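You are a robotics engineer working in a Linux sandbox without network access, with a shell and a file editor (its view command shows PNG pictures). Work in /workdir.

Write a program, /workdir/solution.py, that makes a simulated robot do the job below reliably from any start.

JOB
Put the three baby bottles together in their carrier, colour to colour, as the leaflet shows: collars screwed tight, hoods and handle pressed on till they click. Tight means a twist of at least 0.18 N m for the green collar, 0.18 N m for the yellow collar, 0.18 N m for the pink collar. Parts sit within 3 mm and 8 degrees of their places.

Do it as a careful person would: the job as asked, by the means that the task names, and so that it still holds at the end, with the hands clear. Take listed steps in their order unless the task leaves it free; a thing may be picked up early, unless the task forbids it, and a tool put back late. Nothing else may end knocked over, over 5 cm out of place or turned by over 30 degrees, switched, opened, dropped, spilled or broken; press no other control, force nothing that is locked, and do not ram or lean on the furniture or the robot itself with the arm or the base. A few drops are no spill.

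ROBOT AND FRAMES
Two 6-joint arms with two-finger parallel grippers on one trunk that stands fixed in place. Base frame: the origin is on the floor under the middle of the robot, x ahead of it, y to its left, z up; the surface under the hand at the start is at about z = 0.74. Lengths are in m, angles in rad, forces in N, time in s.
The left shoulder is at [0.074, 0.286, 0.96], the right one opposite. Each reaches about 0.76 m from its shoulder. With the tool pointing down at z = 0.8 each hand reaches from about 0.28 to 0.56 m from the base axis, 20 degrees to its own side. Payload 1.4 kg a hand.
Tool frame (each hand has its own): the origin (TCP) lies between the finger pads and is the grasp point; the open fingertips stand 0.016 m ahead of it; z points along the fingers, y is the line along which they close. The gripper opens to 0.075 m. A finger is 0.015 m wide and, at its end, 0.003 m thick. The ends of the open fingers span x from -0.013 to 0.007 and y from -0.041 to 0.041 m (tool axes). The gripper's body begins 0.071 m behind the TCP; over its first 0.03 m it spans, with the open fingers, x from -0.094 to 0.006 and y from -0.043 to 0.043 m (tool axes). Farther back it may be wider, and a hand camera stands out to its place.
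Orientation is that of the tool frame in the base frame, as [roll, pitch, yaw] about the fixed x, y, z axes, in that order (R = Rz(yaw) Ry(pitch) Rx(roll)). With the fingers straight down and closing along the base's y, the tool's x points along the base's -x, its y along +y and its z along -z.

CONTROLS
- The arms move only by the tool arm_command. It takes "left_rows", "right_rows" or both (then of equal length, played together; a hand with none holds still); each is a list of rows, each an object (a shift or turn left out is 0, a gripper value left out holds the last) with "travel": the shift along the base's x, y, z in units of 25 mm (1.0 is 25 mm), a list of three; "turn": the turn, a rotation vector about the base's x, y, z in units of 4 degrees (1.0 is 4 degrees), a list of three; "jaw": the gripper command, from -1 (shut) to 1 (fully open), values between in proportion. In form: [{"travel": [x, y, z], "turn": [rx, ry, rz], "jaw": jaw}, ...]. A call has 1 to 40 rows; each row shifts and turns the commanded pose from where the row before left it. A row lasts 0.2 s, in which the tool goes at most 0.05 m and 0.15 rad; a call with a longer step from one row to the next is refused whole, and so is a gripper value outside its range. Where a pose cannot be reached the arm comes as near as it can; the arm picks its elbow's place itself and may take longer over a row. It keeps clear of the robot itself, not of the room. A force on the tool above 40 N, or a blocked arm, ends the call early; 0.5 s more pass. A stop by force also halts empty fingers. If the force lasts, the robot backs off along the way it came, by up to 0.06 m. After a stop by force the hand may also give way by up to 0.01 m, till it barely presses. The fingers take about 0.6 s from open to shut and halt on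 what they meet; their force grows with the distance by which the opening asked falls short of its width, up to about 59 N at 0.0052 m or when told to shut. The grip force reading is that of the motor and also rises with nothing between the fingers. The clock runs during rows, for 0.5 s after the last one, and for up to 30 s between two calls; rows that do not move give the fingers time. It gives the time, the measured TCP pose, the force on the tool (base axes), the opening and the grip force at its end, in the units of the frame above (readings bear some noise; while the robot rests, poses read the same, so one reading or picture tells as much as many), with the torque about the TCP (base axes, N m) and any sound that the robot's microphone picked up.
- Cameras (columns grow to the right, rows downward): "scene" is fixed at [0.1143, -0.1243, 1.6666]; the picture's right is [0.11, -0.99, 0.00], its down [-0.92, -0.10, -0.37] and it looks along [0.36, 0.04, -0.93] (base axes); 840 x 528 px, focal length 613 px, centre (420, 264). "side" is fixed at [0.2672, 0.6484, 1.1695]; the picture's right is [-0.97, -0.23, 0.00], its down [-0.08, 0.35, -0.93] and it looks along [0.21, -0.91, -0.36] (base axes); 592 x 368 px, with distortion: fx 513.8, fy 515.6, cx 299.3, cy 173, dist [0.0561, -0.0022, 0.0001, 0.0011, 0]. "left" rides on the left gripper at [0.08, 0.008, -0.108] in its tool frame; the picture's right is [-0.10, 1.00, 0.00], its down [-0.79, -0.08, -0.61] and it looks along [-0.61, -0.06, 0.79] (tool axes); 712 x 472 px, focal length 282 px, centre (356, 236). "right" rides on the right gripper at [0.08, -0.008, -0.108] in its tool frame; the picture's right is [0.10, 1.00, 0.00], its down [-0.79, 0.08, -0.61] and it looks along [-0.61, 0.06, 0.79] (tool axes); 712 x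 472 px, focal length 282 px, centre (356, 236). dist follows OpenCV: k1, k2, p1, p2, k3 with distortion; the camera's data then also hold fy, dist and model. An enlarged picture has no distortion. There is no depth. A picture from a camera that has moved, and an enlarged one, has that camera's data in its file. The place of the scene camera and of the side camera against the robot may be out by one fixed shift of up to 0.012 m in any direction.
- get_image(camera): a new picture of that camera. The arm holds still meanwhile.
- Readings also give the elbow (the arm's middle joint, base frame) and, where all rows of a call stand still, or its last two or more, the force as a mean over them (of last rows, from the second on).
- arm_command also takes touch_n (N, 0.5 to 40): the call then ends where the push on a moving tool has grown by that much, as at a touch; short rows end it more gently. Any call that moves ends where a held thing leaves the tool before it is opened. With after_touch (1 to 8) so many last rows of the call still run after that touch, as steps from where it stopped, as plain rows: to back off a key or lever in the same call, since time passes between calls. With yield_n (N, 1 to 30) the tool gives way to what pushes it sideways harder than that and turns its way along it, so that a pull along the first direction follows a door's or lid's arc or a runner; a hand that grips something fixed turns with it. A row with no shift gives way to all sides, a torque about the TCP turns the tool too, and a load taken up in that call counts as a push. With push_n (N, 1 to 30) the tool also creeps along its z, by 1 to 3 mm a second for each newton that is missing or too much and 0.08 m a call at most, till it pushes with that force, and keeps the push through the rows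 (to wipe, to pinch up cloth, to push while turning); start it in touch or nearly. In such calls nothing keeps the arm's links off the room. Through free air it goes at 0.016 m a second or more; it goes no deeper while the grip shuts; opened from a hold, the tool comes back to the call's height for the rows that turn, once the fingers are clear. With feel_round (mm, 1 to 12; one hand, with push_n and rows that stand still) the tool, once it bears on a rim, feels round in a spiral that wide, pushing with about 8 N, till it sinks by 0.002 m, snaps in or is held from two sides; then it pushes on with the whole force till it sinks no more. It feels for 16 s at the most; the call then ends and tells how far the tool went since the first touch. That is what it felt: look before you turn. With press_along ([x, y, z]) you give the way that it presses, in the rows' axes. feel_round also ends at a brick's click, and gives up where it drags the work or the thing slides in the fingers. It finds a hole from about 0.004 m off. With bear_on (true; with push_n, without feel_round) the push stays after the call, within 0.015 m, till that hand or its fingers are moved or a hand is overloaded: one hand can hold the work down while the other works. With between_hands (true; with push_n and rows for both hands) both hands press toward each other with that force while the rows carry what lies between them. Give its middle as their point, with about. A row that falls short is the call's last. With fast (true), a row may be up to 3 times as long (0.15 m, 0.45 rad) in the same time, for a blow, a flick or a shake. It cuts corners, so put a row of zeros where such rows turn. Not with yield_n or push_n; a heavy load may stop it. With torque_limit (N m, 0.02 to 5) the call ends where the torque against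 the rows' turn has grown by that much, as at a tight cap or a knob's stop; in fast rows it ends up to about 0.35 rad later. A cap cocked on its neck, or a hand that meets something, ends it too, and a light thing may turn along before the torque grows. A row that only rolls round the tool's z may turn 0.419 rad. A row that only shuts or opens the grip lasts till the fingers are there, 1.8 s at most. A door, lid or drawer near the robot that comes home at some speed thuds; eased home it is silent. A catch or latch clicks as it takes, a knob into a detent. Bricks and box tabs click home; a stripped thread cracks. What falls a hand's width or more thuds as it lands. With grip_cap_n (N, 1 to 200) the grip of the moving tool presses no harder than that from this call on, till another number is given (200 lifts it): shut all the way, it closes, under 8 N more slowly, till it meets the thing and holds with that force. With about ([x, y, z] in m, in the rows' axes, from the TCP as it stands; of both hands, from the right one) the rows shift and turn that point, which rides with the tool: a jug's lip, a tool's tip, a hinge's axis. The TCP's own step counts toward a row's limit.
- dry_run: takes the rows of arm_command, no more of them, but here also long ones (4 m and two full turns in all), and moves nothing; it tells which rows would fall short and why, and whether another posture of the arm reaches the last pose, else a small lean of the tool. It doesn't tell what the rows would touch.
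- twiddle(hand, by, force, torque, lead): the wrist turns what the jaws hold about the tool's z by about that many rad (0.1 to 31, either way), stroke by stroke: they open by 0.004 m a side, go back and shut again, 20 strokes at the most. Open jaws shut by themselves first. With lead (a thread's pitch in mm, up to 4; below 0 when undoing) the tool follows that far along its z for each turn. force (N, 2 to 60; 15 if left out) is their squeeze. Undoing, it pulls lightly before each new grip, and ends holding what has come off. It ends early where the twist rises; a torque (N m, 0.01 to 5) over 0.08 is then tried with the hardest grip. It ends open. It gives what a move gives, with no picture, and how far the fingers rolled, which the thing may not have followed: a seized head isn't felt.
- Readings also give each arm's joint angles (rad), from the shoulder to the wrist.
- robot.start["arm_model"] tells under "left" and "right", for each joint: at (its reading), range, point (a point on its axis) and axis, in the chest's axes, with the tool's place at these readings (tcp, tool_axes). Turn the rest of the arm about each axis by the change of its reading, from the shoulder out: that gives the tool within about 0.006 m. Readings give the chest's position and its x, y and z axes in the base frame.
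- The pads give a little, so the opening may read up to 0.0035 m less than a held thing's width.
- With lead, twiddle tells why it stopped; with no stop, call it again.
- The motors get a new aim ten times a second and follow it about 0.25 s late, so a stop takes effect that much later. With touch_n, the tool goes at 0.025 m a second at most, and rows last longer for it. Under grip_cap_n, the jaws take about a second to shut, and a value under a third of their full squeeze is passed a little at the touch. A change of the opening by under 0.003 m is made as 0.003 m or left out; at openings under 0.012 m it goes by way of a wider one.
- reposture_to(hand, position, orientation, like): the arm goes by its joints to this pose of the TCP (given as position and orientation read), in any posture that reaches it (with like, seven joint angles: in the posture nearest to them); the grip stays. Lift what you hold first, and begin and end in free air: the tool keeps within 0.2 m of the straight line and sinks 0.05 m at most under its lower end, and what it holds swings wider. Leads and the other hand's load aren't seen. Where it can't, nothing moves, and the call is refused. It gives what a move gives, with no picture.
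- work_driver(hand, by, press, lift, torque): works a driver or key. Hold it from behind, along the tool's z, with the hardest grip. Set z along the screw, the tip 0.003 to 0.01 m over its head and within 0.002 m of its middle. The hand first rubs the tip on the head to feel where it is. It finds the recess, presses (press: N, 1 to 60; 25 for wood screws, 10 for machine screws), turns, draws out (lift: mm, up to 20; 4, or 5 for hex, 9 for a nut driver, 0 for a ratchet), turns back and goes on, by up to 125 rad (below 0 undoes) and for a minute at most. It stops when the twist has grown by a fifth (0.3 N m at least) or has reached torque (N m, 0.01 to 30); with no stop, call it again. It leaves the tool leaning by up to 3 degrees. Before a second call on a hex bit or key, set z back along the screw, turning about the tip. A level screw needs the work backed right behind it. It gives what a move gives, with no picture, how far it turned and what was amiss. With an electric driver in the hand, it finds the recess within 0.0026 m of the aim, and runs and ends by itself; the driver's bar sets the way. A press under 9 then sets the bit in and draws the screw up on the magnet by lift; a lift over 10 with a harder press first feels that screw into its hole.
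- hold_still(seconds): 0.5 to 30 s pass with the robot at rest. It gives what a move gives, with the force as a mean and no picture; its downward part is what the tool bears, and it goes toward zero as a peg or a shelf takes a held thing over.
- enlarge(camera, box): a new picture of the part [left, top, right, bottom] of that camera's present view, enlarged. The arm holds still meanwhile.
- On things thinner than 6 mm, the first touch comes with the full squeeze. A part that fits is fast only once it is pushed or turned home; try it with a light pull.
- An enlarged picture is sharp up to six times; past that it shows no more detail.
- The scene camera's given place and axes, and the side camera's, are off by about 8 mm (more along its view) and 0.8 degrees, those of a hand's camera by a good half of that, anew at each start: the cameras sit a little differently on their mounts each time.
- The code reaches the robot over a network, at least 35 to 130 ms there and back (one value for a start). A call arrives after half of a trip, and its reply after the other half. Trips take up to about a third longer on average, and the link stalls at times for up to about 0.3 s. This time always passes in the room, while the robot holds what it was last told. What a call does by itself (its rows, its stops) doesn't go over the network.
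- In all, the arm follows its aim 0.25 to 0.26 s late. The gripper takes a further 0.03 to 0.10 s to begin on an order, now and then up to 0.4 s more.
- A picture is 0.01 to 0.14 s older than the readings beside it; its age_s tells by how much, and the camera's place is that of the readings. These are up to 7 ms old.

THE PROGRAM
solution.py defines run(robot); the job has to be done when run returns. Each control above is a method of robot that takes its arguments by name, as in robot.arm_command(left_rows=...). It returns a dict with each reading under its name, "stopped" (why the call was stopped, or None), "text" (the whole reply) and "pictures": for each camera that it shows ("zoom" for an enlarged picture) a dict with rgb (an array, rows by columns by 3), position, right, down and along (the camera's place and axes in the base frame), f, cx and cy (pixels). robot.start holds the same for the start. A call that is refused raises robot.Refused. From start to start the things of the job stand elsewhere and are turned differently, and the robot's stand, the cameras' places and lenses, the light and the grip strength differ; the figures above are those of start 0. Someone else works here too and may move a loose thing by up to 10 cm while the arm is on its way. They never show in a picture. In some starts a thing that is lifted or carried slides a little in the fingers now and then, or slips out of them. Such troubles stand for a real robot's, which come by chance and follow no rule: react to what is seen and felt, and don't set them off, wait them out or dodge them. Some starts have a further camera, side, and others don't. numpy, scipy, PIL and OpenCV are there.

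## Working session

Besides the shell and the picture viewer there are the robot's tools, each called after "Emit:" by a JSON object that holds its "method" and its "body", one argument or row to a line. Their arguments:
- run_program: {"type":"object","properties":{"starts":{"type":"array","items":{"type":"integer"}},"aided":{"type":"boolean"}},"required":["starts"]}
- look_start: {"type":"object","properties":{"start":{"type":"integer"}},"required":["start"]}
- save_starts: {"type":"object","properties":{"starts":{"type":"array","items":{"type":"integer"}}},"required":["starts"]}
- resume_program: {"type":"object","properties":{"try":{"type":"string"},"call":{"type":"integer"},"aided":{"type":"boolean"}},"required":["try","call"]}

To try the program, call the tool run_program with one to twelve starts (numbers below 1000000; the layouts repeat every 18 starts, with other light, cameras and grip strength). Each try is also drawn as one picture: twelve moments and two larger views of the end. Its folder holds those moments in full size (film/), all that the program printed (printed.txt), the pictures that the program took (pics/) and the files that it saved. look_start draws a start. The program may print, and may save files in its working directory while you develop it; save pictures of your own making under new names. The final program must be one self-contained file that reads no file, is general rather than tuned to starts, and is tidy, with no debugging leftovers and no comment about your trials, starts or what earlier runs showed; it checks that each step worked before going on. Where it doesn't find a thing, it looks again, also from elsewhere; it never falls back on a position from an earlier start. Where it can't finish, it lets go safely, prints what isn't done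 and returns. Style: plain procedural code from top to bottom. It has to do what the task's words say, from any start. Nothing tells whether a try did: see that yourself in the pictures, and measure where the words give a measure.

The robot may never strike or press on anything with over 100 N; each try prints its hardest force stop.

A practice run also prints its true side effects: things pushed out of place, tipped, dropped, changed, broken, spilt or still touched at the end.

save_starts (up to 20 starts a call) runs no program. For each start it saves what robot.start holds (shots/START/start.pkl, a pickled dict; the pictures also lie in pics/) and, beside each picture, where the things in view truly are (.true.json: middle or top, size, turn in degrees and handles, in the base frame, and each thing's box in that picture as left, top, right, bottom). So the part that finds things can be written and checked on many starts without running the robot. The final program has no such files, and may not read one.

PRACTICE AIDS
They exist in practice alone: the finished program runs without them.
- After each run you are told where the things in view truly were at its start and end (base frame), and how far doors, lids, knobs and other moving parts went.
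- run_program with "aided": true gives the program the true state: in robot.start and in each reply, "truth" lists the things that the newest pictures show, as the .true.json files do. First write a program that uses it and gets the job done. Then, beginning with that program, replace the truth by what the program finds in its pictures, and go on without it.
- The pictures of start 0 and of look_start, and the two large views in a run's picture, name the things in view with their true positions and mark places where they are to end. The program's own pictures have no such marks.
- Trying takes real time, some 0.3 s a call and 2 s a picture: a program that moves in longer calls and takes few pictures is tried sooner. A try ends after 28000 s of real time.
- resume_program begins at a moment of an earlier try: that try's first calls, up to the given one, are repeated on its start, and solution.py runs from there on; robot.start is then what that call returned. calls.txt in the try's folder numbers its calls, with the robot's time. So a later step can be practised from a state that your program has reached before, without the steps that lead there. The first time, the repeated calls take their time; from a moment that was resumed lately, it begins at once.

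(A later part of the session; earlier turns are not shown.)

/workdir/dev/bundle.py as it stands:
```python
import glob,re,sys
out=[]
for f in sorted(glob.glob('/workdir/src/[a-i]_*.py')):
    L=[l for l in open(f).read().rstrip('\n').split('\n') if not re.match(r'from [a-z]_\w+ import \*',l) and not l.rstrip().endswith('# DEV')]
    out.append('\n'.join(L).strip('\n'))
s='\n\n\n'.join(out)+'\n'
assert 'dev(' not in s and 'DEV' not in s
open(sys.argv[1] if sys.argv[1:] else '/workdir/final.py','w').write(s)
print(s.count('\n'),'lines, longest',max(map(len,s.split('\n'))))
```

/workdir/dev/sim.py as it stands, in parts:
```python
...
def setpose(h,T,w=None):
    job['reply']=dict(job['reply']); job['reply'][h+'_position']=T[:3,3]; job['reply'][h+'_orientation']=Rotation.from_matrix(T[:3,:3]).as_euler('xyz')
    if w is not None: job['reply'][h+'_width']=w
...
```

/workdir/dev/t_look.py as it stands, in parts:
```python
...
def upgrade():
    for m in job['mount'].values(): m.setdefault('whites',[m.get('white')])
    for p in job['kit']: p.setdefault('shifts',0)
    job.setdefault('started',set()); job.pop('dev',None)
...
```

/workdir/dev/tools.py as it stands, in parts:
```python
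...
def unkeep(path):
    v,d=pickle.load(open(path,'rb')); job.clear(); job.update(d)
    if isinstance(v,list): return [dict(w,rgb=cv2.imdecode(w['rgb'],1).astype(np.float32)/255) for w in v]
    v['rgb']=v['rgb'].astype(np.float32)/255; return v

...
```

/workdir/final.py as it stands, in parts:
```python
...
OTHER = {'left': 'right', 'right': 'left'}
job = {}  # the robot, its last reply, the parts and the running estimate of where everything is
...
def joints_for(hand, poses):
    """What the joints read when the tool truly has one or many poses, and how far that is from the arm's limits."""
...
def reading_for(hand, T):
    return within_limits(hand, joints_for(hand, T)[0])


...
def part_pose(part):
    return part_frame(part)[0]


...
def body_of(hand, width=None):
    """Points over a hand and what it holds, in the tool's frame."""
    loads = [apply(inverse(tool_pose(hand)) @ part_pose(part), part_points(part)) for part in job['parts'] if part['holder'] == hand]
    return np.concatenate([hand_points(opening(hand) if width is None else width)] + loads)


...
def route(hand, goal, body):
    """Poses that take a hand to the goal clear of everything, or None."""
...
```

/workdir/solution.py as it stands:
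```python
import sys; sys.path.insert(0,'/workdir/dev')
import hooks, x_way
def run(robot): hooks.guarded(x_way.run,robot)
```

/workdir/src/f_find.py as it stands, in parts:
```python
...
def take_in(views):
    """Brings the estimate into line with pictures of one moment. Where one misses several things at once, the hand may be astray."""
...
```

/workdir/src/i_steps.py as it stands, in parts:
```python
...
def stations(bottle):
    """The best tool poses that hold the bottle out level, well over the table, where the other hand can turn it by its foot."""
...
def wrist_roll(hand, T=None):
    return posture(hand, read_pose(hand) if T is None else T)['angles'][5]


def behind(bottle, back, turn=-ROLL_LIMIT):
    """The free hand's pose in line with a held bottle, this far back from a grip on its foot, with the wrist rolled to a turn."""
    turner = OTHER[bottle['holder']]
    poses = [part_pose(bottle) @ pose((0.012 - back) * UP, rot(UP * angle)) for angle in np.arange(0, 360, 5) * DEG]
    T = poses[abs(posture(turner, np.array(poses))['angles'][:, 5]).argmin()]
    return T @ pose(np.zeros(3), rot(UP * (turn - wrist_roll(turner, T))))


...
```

```bash
cd /workdir/dev; cat > t_st.py <<'E'
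from t_look import *
from tools import unkeep
import i_steps as S
for f in sys.argv[1:]:
    vs=unkeep('/workdir/runs/'+f); upgrade(); take_in(vs)
    b=[p for p in job['parts'] if p['holder']][0]; hand=b['holder']; t=OTHER[hand]; t0=time.time()
    L=S.stations(b); print(f,time.time()-t0)
    for G in L:
        setpose(hand,reading_for(hand,G)); T=S.behind(b,.09)
        print('  ',part_pose(b)[:3,3],part_pose(b)[:3,2],joints_for(t,T[None]),route(t,T,body_of(t,.075)) is not None, S.wrist_roll(t,S.behind(b,0,1.2)))
E
python3 t_st.py 056_start120/k_155.pkl 056_start113/k_146.pkl; cd ..; rm src/x_way.py; python3 dev/bundle.py; python3 -m pyflakes final.py 2>&1 | head; python3 -c "
import ast,sys
s=open('final.py').read(); t=ast.parse(s)
names=[n.name for n in t.body if isinstance(n,ast.FunctionDef)]+[x.id for n in t.body if isinstance(n,ast.Assign) for tg in n.targets for x in ast.walk(tg) if isinstance(x,ast.Name)]
import re,collections
print([n for n in names if len(re.findall(r'\b'+n+r'\b',s))<2],[n for n,c in collections.Counter(names).items() if c>1],len(s.splitlines()),max(map(len,s.splitlines())))
import builtins
defined=set(names)|set(dir(builtins))|{'np','cv2','itertools','expm','ConvexHull','cKDTree','Rotation'}
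import symtable
def walk(st):
    for sy in st.get_symbols():
        if sy.is_global() and sy.is_referenced() and sy.get_name() not in defined: print('undefined',st.get_name(),sy.get_name())
    for c in st.get_children(): walk(c)
walk(symtable.symtable(s,'f','exec'))
"
```

```text
056_start120/k_155.pkl 0.44377684593200684
   [ 0.38 -0.06  1.1 ] [0.5  0.87 0.  ] (array([[ 0.26, -0.65,  2.78, -0.56,  0.82, -1.74]]), array([0.04])) True 1.2000001484103577
   [ 0.38 -0.    1.1 ] [0.5  0.87 0.  ] (array([[ 0.55, -0.5 ,  2.73, -0.65,  0.52, -1.74]]), array([0.04])) True 1.2000001704057874
   [ 0.38 -0.    1.1 ] [0.26 0.97 0.  ] (array([[ 0.3 , -0.32,  2.63, -0.74,  1.04, -1.74]]), array([0.04])) True 1.2000000874267651
   [ 0.32 -0.    1.1 ] [0.26 0.97 0.  ] (array([[ 0.4 , -0.63,  2.78, -0.58,  0.94, -1.74]]), array([0.04])) True 1.2000001027902432
056_start113/k_146.pkl 0.4409034252166748
   [ 0.32 -0.    1.16] [0.25 0.94 0.21] (array([[ 0.42, -0.31,  2.76, -1.1 ,  0.85, -1.82]]), array([0.03])) True 1.2412589281764959
   [ 0.32 -0.06  1.22] [0.25 0.94 0.21] (array([[ 0.13, -0.45,  2.66, -1.05,  1.12, -1.88]]), array([0.02])) True 1.256709626256963
   [ 0.38 -0.06  1.1 ] [ 0.26  0.97 -0.  ] (array([[ 0.07, -0.24,  2.59, -0.68,  1.23, -1.77]]), array([0.04])) True 1.1999995452072048
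   [ 0.32 -0.06  1.1 ] [ 0.26  0.97 -0.  ] (array([[ 0.1 , -0.56,  2.76, -0.54,  1.2 , -1.77]]), array([0.04])) True 1.1999995035671827
2538 lines, longest 146
python3.13: No module named pyflakes
['run'] ['MOUNT_ERRORS'] 2538 146
undefined top colour
undefined top x
undefined top kind
undefined top profile
undefined top i
undefined top y
undefined top z
undefined top spacing
```

```bash
cd /workdir && cp stub.py solution.py && cat solution.py && ls && wc -l src/*.py final.py
```

```text
import sys; sys.path.insert(0,'/workdir/dev')
import hooks, i_steps
def run(robot): hooks.guarded(i_steps.run,robot)
dev
final.py
lg.sh
m.sh
pics
runs
shots
solution.py
src
src_040
src_047
src_048
src_049
src_051
src_054
src_old
start0
stub.py
view
   196 src/a_base.py
   195 src/b_shapes.py
   459 src/c_estimate.py
   161 src/d_motion.py
   110 src/e_room.py
   251 src/f_find.py
   372 src/g_plan.py
   307 src/h_hands.py
   529 src/i_steps.py
    26 src/x_drop.py
  2538 final.py
  5144 total
```

Emit:
{"method": "run_program", "body": {
  "starts": [120,136,143,128,126,140],
  "aided": true
}}

```text
start 120: the program ran to its end; ended at 1683 s after 1116 calls; force stops 0; side effects: none; picture: runs/059_start120/film.png
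truly, at the start (base frame, m): bottle carrier middle [0.532, 0.095, 0.753], turned -90.0 degrees; green baby bottle middle [0.486, 0.289, 0.796], turned 51.0 degrees; vent insert middle [0.292, 0.033, 0.749], turned 46.0 degrees; bottle teat middle [0.307, 0.32, 0.758], turned 141.0 degrees; yellow baby bottle middle [0.382, 0.308, 0.796], turned -166.0 degrees; vent insert middle [0.366, 0.112, 0.749], turned -50.0 degrees; bottle teat middle [0.353, -0.059, 0.758], turned 155.0 degrees; pink baby bottle middle [0.638, 0.233, 0.796], turned 159.0 degrees; vent insert middle [0.444, -0.089, 0.749], turned 91.0 degrees; bottle teat middle [0.321, 0.238, 0.758], turned -22.0 degrees; green collar middle [0.376, 0.01, 0.749], turned -106.0 degrees; green hood middle [0.639, 0.145, 0.763], turned 7.0 degrees; yellow collar middle [0.391, 0.186, 0.749], turned -148.0 degrees; yellow hood middle [0.649, 0.015, 0.763], turned -113.0 degrees; pink collar middle [0.6, 0.325, 0.749], turned 97.0 degrees; pink hood middle [0.622, -0.147, 0.763], turned 111.0 degrees
truly, at the end (base frame, m): bottle carrier middle [0.53, 0.095, 0.753], turned -89.0 degrees; green baby bottle middle [0.51, 0.171, 0.803], turned 124.0 degrees; vent insert middle [0.511, 0.095, 0.857], turned 81.0 degrees; bottle teat middle [0.512, 0.018, 0.879], turned 73.0 degrees; yellow baby bottle middle [0.51, 0.095, 0.803], turned -162.0 degrees; vent insert middle [0.512, 0.019, 0.857], turned 52.0 degrees; bottle teat middle [0.511, 0.095, 0.879], turned -138.0 degrees; pink baby bottle middle [0.512, 0.019, 0.803], turned -104.0 degrees; vent insert middle [0.51, 0.171, 0.857], turned -119.0 degrees; bottle teat middle [0.51, 0.171, 0.879], turned 51.0 degrees; green collar middle [0.51, 0.171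, 0.858], turned 43.0 degrees; green hood middle [0.51, 0.171, 0.882], turned 24.0 degrees; yellow collar middle [0.51, 0.095, 0.858], turned -71.0 degrees; yellow hood middle [0.51, 0.095, 0.882], turned -139.0 degrees; pink collar middle [0.512, 0.019, 0.858], turned 112.0 degrees; pink hood middle [0.512, 0.019, 0.882], turned 179.0 degrees
c286 BALK amber teat right 0.97 None
c286 NOT HELD amber teat 0.0292 6.90 0.97
c288 FORGET amber teat [0.32  0.242 0.74 ]
c354 BALK amber teat right 0.98 None
c354 NOT HELD amber teat 0.0304 8.40 0.98
c358 FORGET amber teat [0.306 0.324 0.74 ]
All three bottles are put together in the carrier.
real 2424s calls 1116 cpu 187 rss 241

start 136: the program ran to its end; ended at 1927 s after 1195 calls; force stops 0; side effects: none; picture: runs/059_start136/film.png
truly, at the start (base frame, m): bottle carrier middle [0.584, -0.011, 0.753], turned -88.0 degrees; green baby bottle middle [0.527, 0.159, 0.796], turned 83.0 degrees; vent insert middle [0.453, -0.111, 0.749], turned -17.0 degrees; bottle teat middle [0.51, 0.232, 0.758], turned -42.0 degrees; yellow baby bottle middle [0.345, 0.16, 0.796], turned -157.0 degrees; vent insert middle [0.524, -0.169, 0.749], turned -134.0 degrees; bottle teat middle [0.434, 0.187, 0.758], turned -14.0 degrees; pink baby bottle middle [0.7, -0.019, 0.796], turned 6.0 degrees; vent insert middle [0.322, -0.061, 0.749], turned 89.0 degrees; bottle teat middle [0.632, 0.152, 0.758], turned -156.0 degrees; green collar middle [0.448, -0.025, 0.749], turned 6.0 degrees; green hood middle [0.616, -0.175, 0.763], turned 90.0 degrees; yellow collar middle [0.373, 0.037, 0.749], turned -91.0 degrees; yellow hood middle [0.703, -0.129, 0.763], turned -8.0 degrees; pink collar middle [0.466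, 0.054, 0.749], turned 67.0 degrees; pink hood middle [0.384, -0.16, 0.763], turned -43.0 degrees
truly, at the end (base frame, m): bottle carrier middle [0.581, -0.011, 0.753], turned -89.0 degrees; green baby bottle middle [0.56, 0.064, 0.803], turned -157.0 degrees; vent insert middle [0.56, 0.064, 0.857], turned 122.0 degrees; bottle teat middle [0.56, 0.065, 0.879], turned -33.0 degrees; yellow baby bottle middle [0.561, -0.011, 0.803], turned -59.0 degrees; vent insert middle [0.563, -0.088, 0.857], turned 29.0 degrees; bottle teat middle [0.564, -0.088, 0.879], turned 43.0 degrees; pink baby bottle middle [0.563, -0.088, 0.803], turned 176.0 degrees; vent insert middle [0.562, -0.011, 0.857], turned -42.0 degrees; bottle teat middle [0.561, -0.011, 0.879], turned -85.0 degrees; green collar middle [0.56, 0.064, 0.858], turned 110.0 degrees; green hood middle [0.559, 0.064, 0.883], turned 103.0 degrees; yellow collar middle [0.561, -0.011, 0.858], turned 68.0 degrees; yellow hood middle [0.561, -0.011, 0.882], turned 84.0 degrees; pink collar middle [0.563, -0.088, 0.858], turned 171.0 degrees; pink hood middle [0.563, -0.088, 0.882], turned 37.0 degrees
c50 SHIFT yellow hood [ 0.718 -0.122  0.74 ] [-0.  0.  1.] cost=16.82 hand=right tilt=0.89 turn=0.0000 0.0280 <shift c50>
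c72 FORGET yellow hood [ 0.408 -0.036  0.749]
c317 MOVED yellow hood [ 0.411 -0.035  0.74 ] [ 0.414 -0.095  0.74 ] [v90 left ]
c366 MOVED amber teat [0.648 0.159 0.74 ] [0.653 0.163 0.74 ] [v108 right ]
All three bottles are put together in the carrier.
real 2747s calls 1195 cpu 193 rss 241

start 143: the program ran to its end; ended at 1609 s after 1067 calls; force stops 0; side effects: none; picture: runs/059_start143/film.png
truly, at the start (base frame, m): bottle carrier middle [0.582, -0.055, 0.753], turned -90.0 degrees; green baby bottle middle [0.683, -0.047, 0.796], turned -179.0 degrees; vent insert middle [0.673, -0.183, 0.749], turned 83.0 degrees; bottle teat middle [0.528, 0.165, 0.758], turned -50.0 degrees; yellow baby bottle middle [0.42, 0.19, 0.796], turned -17.0 degrees; vent insert middle [0.477, -0.122, 0.749], turned 156.0 degrees; bottle teat middle [0.491, -0.022, 0.758], turned 8.0 degrees; pink baby bottle middle [0.614, 0.177, 0.796], turned 37.0 degrees; vent insert middle [0.319, -0.143, 0.749], turned -106.0 degrees; bottle teat middle [0.564, 0.104, 0.758], turned 117.0 degrees; green collar middle [0.404, -0.161, 0.749], turned 64.0 degrees; green hood middle [0.641, -0.276, 0.763], turned 112.0 degrees; yellow collar middle [0.448, 0.069, 0.749], turned -173.0 degrees; yellow hood middle [0.475, -0.198, 0.763], turned 5.0 degrees; pink collar middle [0.407, -0.061, 0.749], turned -28.0 degrees; pink hood middle [0.566, -0.299, 0.763], turned -9.0 degrees
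truly, at the end (base frame, m): bottle carrier middle [0.581, -0.056, 0.753], turned -90.0 degrees; green baby bottle middle [0.56, 0.02, 0.803], turned -51.0 degrees; vent insert middle [0.561, -0.056, 0.857], turned -175.0 degrees; bottle teat middle [0.561, 0.02, 0.879], turned -78.0 degrees; yellow baby bottle middle [0.561, -0.056, 0.803], turned 15.0 degrees; vent insert middle [0.562, -0.133, 0.857], turned -8.0 degrees; bottle teat middle [0.563, -0.133, 0.879], turned 128.0 degrees; pink baby bottle middle [0.562, -0.133, 0.803], turned 139.0 degrees; vent insert middle [0.56, 0.02, 0.857], turned 110.0 degrees; bottle teat middle [0.561, -0.056, 0.879], turned -167.0 degrees; green collar middle [0.56, 0.02, 0.858], turned -167.0 degrees; green hood middle [0.56, 0.02, 0.882], turned 133.0 degrees; yellow collar middle [0.561, -0.056, 0.858], turned -132.0 degrees; yellow hood middle [0.561, -0.056, 0.882], turned 19.0 degrees; pink collar middle [0.562, -0.133, 0.858], turned 50.0 degrees; pink hood middle [0.562, -0.133, 0.882], turned 60.0 degrees
All three bottles are put together in the carrier.
real 2417s calls 1067 cpu 175 rss 241

start 128: the program ran to its end; ended at 1996 s after 1270 calls; force stops 0; side effects: none; picture: runs/059_start128/film.png
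truly, at the start (base frame, m): bottle carrier middle [0.583, -0.005, 0.753], turned -90.0 degrees; green baby bottle middle [0.615, 0.189, 0.796], turned 56.0 degrees; vent insert middle [0.717, 0.006, 0.749], turned 16.0 degrees; bottle teat middle [0.495, 0.222, 0.758], turned 109.0 degrees; yellow baby bottle middle [0.382, 0.203, 0.796], turned 130.0 degrees; vent insert middle [0.442, 0.073, 0.749], turned 161.0 degrees; bottle teat middle [0.523, 0.154, 0.758], turned -112.0 degrees; pink baby bottle middle [0.692, 0.081, 0.796], turned -176.0 degrees; vent insert middle [0.345, -0.125, 0.749], turned 114.0 degrees; bottle teat middle [0.433, -0.054, 0.758], turned 159.0 degrees; green collar middle [0.389, -0.25, 0.749], turned -95.0 degrees; green hood middle [0.677, -0.158, 0.763], turned 12.0 degrees; yellow collar middle [0.372, 0.051, 0.749], turned -24.0 degrees; yellow hood middle [0.509, -0.253, 0.763], turned 165.0 degrees; pink collar middle [0.45, -0.18, 0.749], turned 172.0 degrees; pink hood middle [0.325, -0.32, 0.763], turned 106.0 degrees
truly, at the end (base frame, m): bottle carrier middle [0.57, -0.011, 0.753], turned -93.0 degrees; green baby bottle middle [0.554, 0.065, 0.803], turned 65.0 degrees; vent insert middle [0.55, -0.011, 0.857], turned 133.0 degrees; bottle teat middle [0.551, -0.011, 0.879], turned 48.0 degrees; yellow baby bottle middle [0.55, -0.011, 0.803], turned 177.0 degrees; vent insert middle [0.555, 0.065, 0.857], turned -24.0 degrees; bottle teat middle [0.555, 0.065, 0.879], turned 6.0 degrees; pink baby bottle middle [0.547, -0.087, 0.803], turned -26.0 degrees; vent insert middle [0.547, -0.087, 0.857], turned -141.0 degrees; bottle teat middle [0.548, -0.087, 0.879], turned -120.0 degrees; green collar middle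 [0.554, 0.065, 0.858], turned 11.0 degrees; green hood middle [0.554, 0.065, 0.882], turned 44.0 degrees; yellow collar middle [0.55, -0.011, 0.858], turned 62.0 degrees; yellow hood middle [0.55, -0.011, 0.883], turned -153.0 degrees; pink collar middle [0.547, -0.087, 0.858], turned -80.0 degrees; pink hood middle [0.547, -0.087, 0.883], turned -148.0 degrees
c23 SHIFT pink bottle [0.694 0.083 0.74 ] [-0.  0.  1.] cost=4.20 hand=left tilt=0.89 turn=0.17 0.0620 <shift c23>
c42 FORGET pink bottle [0.479 0.    0.741]
c50 SHIFT green bottle [0.617 0.191 0.74 ] [-0.001 -0.     1.   ] cost=4.40 hand=left tilt=0.73 turn=0.52 0.0620 <shift c50>
c65 FORGET green bottle [ 0.419 -0.12   0.741]
c73 SWEEP blue vent (np.float64(14.370390651652617), ('left', -1, np.float64(-0.17453292519943295), np.float64(1.0471975511965976), 0.084)) <sweep c73>
c85 FORGET blue vent [0.721 0.008 0.74 ]
c93 SHIFT white handle [ 0.591 -0.152  0.74 ] [0. 0. 1.] cost=2.42 hand=right tilt=0.68 turn=0.0000 0.16 <shift c93>
c110 FORGET white handle [ 0.38  -0.018  0.74 ]
c256 MOVED blue vent [0.445 0.077 0.74 ] [0.436 0.023 0.74 ] [v81 left ]
c258 MOVED blue vent [0.436 0.023 0.74 ] [0.435 0.018 0.74 ] [v83 left ]
All three bottles are put together in the carrier.
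real 3069s calls 1270 cpu 311 rss 241

start 126: the program ran to its end; ended at 1853 s after 1226 calls; force stops 0; side effects: none; picture: runs/059_start126/film.png
truly, at the start (base frame, m): bottle carrier middle [0.541, -0.102, 0.753], turned -91.0 degrees; green baby bottle middle [0.564, 0.07, 0.796], turned 32.0 degrees; vent insert middle [0.27, -0.057, 0.749], turned 95.0 degrees; bottle teat middle [0.403, 0.004, 0.758], turned 17.0 degrees; yellow baby bottle middle [0.419, 0.123, 0.796], turned 146.0 degrees; vent insert middle [0.299, -0.263, 0.749], turned 97.0 degrees; bottle teat middle [0.339, 0.101, 0.758], turned -174.0 degrees; pink baby bottle middle [0.655, 0.108, 0.796], turned -172.0 degrees; vent insert middle [0.641, -0.209, 0.749], turned 138.0 degrees; bottle teat middle [0.636, -0.132, 0.758], turned -140.0 degrees; green collar middle [0.323, 0.011, 0.749], turned -106.0 degrees; green hood middle [0.628, -0.334, 0.763], turned -98.0 degrees; yellow collar middle [0.379, -0.071, 0.749], turned 63.0 degrees; yellow hood middle [0.482, -0.278, 0.763], turned 141.0 degrees; pink collar middle [0.397, -0.252, 0.749], turned -83.0 degrees; pink hood middle [0.302, -0.17, 0.763], turned -168.0 degrees
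truly, at the end (base frame, m): bottle carrier middle [0.539, -0.102, 0.753], turned -91.0 degrees; green baby bottle middle [0.521, -0.025, 0.803], turned 85.0 degrees; vent insert middle [0.518, -0.177, 0.857], turned 129.0 degrees; bottle teat middle [0.518, -0.177, 0.879], turned 80.0 degrees; yellow baby bottle middle [0.519, -0.102, 0.803], turned -147.0 degrees; vent insert middle [0.522, -0.025, 0.857], turned -85.0 degrees; bottle teat middle [0.522, -0.025, 0.879], turned -179.0 degrees; pink baby bottle middle [0.518, -0.177, 0.803], turned -40.0 degrees; vent insert middle [0.52, -0.102, 0.857], turned -146.0 degrees; bottle teat middle [0.52, -0.102, 0.879], turned -157.0 degrees; green collar middle [0.521, -0.025, 0.858], turned 53.0 degrees; green hood middle [0.521, -0.025, 0.882], turned -75.0 degrees; yellow collar middle [0.519, -0.102, 0.858], turned 130.0 degrees; yellow hood middle [0.519, -0.102, 0.882], turned -178.0 degrees; pink collar middle [0.518, -0.177, 0.858], turned 40.0 degrees; pink hood middle [0.518, -0.177, 0.882], turned 146.0 degrees
c239 SHIFT white handle [ 0.575 -0.253  0.74 ] [ 0. -0.  1.] cost=2.48 hand=right tilt=0.63 turn=0.0000 0.16 <shift c239>
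c254 FORGET white handle [ 0.299 -0.057  0.741]
c996 MOVED yellow hood [ 0.48 -0.28  0.74] [ 0.461 -0.231  0.74 ] [v296 right bo0.19/32]
c998 MOVED yellow hood [ 0.461 -0.231  0.74 ] [ 0.443 -0.187  0.74 ] [v298 right ]
All three bottles are put together in the carrier.
real 2713s calls 1226 cpu 193 rss 241

start 140: the program ran to its end; ended at 1614 s after 1022 calls; force stops 0; side effects: none; picture: runs/059_start140/film.png
truly, at the start (base frame, m): bottle carrier middle [0.482, 0.045, 0.753], turned -90.0 degrees; green baby bottle middle [0.507, 0.219, 0.796], turned -77.0 degrees; vent insert middle [0.314, 0.021, 0.749], turned 17.0 degrees; bottle teat middle [0.299, 0.11, 0.758], turned 38.0 degrees; yellow baby bottle middle [0.42, 0.273, 0.796], turned -113.0 degrees; vent insert middle [0.217, 0.057, 0.749], turned 160.0 degrees; bottle teat middle [0.285, 0.287, 0.758], turned 87.0 degrees; pink baby bottle middle [0.295, 0.196, 0.796], turned -144.0 degrees; vent insert middle [0.414, -0.161, 0.749], turned -56.0 degrees; bottle teat middle [0.38, 0.104, 0.758], turned 17.0 degrees; green collar middle [0.366, -0.057, 0.749], turned 76.0 degrees; green hood middle [0.51, -0.124, 0.763], turned 103.0 degrees; yellow collar middle [0.376, 0.173, 0.749], turned 90.0 degrees; yellow hood middle [0.306, -0.174, 0.763], turned 180.0 degrees; pink collar middle [0.584, 0.127, 0.749], turned 86.0 degrees; pink hood middle [0.279, -0.042, 0.763], turned -74.0 degrees
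truly, at the end (base frame, m): bottle carrier middle [0.48, 0.045, 0.753], turned -90.0 degrees; green baby bottle middle [0.459, 0.121, 0.803], turned 0.0 degrees; vent insert middle [0.46, -0.032, 0.857], turned 106.0 degrees; bottle teat middle [0.46, -0.031, 0.879], turned 42.0 degrees; yellow baby bottle middle [0.461, 0.046, 0.803], turned -102.0 degrees; vent insert middle [0.46, 0.121, 0.857], turned -7.0 degrees; bottle teat middle [0.46, 0.121, 0.879], turned 175.0 degrees; pink baby bottle middle [0.46, -0.031, 0.803], turned -68.0 degrees; vent insert middle [0.461, 0.046, 0.857], turned 68.0 degrees; bottle teat middle [0.461, 0.045, 0.879], turned 21.0 degrees; green collar middle [0.459, 0.121, 0.858], turned 141.0 degrees; green hood middle [0.459, 0.121, 0.882], turned 148.0 degrees; yellow collar middle [0.461, 0.046, 0.858], turned 161.0 degrees; yellow hood middle [0.461, 0.046, 0.882], turned -79.0 degrees; pink collar middle [0.46, -0.031, 0.858], turned 166.0 degrees; pink hood middle [0.46, -0.031, 0.882], turned -57.0 degrees
c326 BALK amber teat right 0.97 None
c326 NOT HELD amber teat 0.0292 7.50 0.97
c328 FORGET amber teat [0.288 0.292 0.74 ]
All three bottles are put together in the carrier.
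real 2348s calls 1022 cpu 178 rss 241
```

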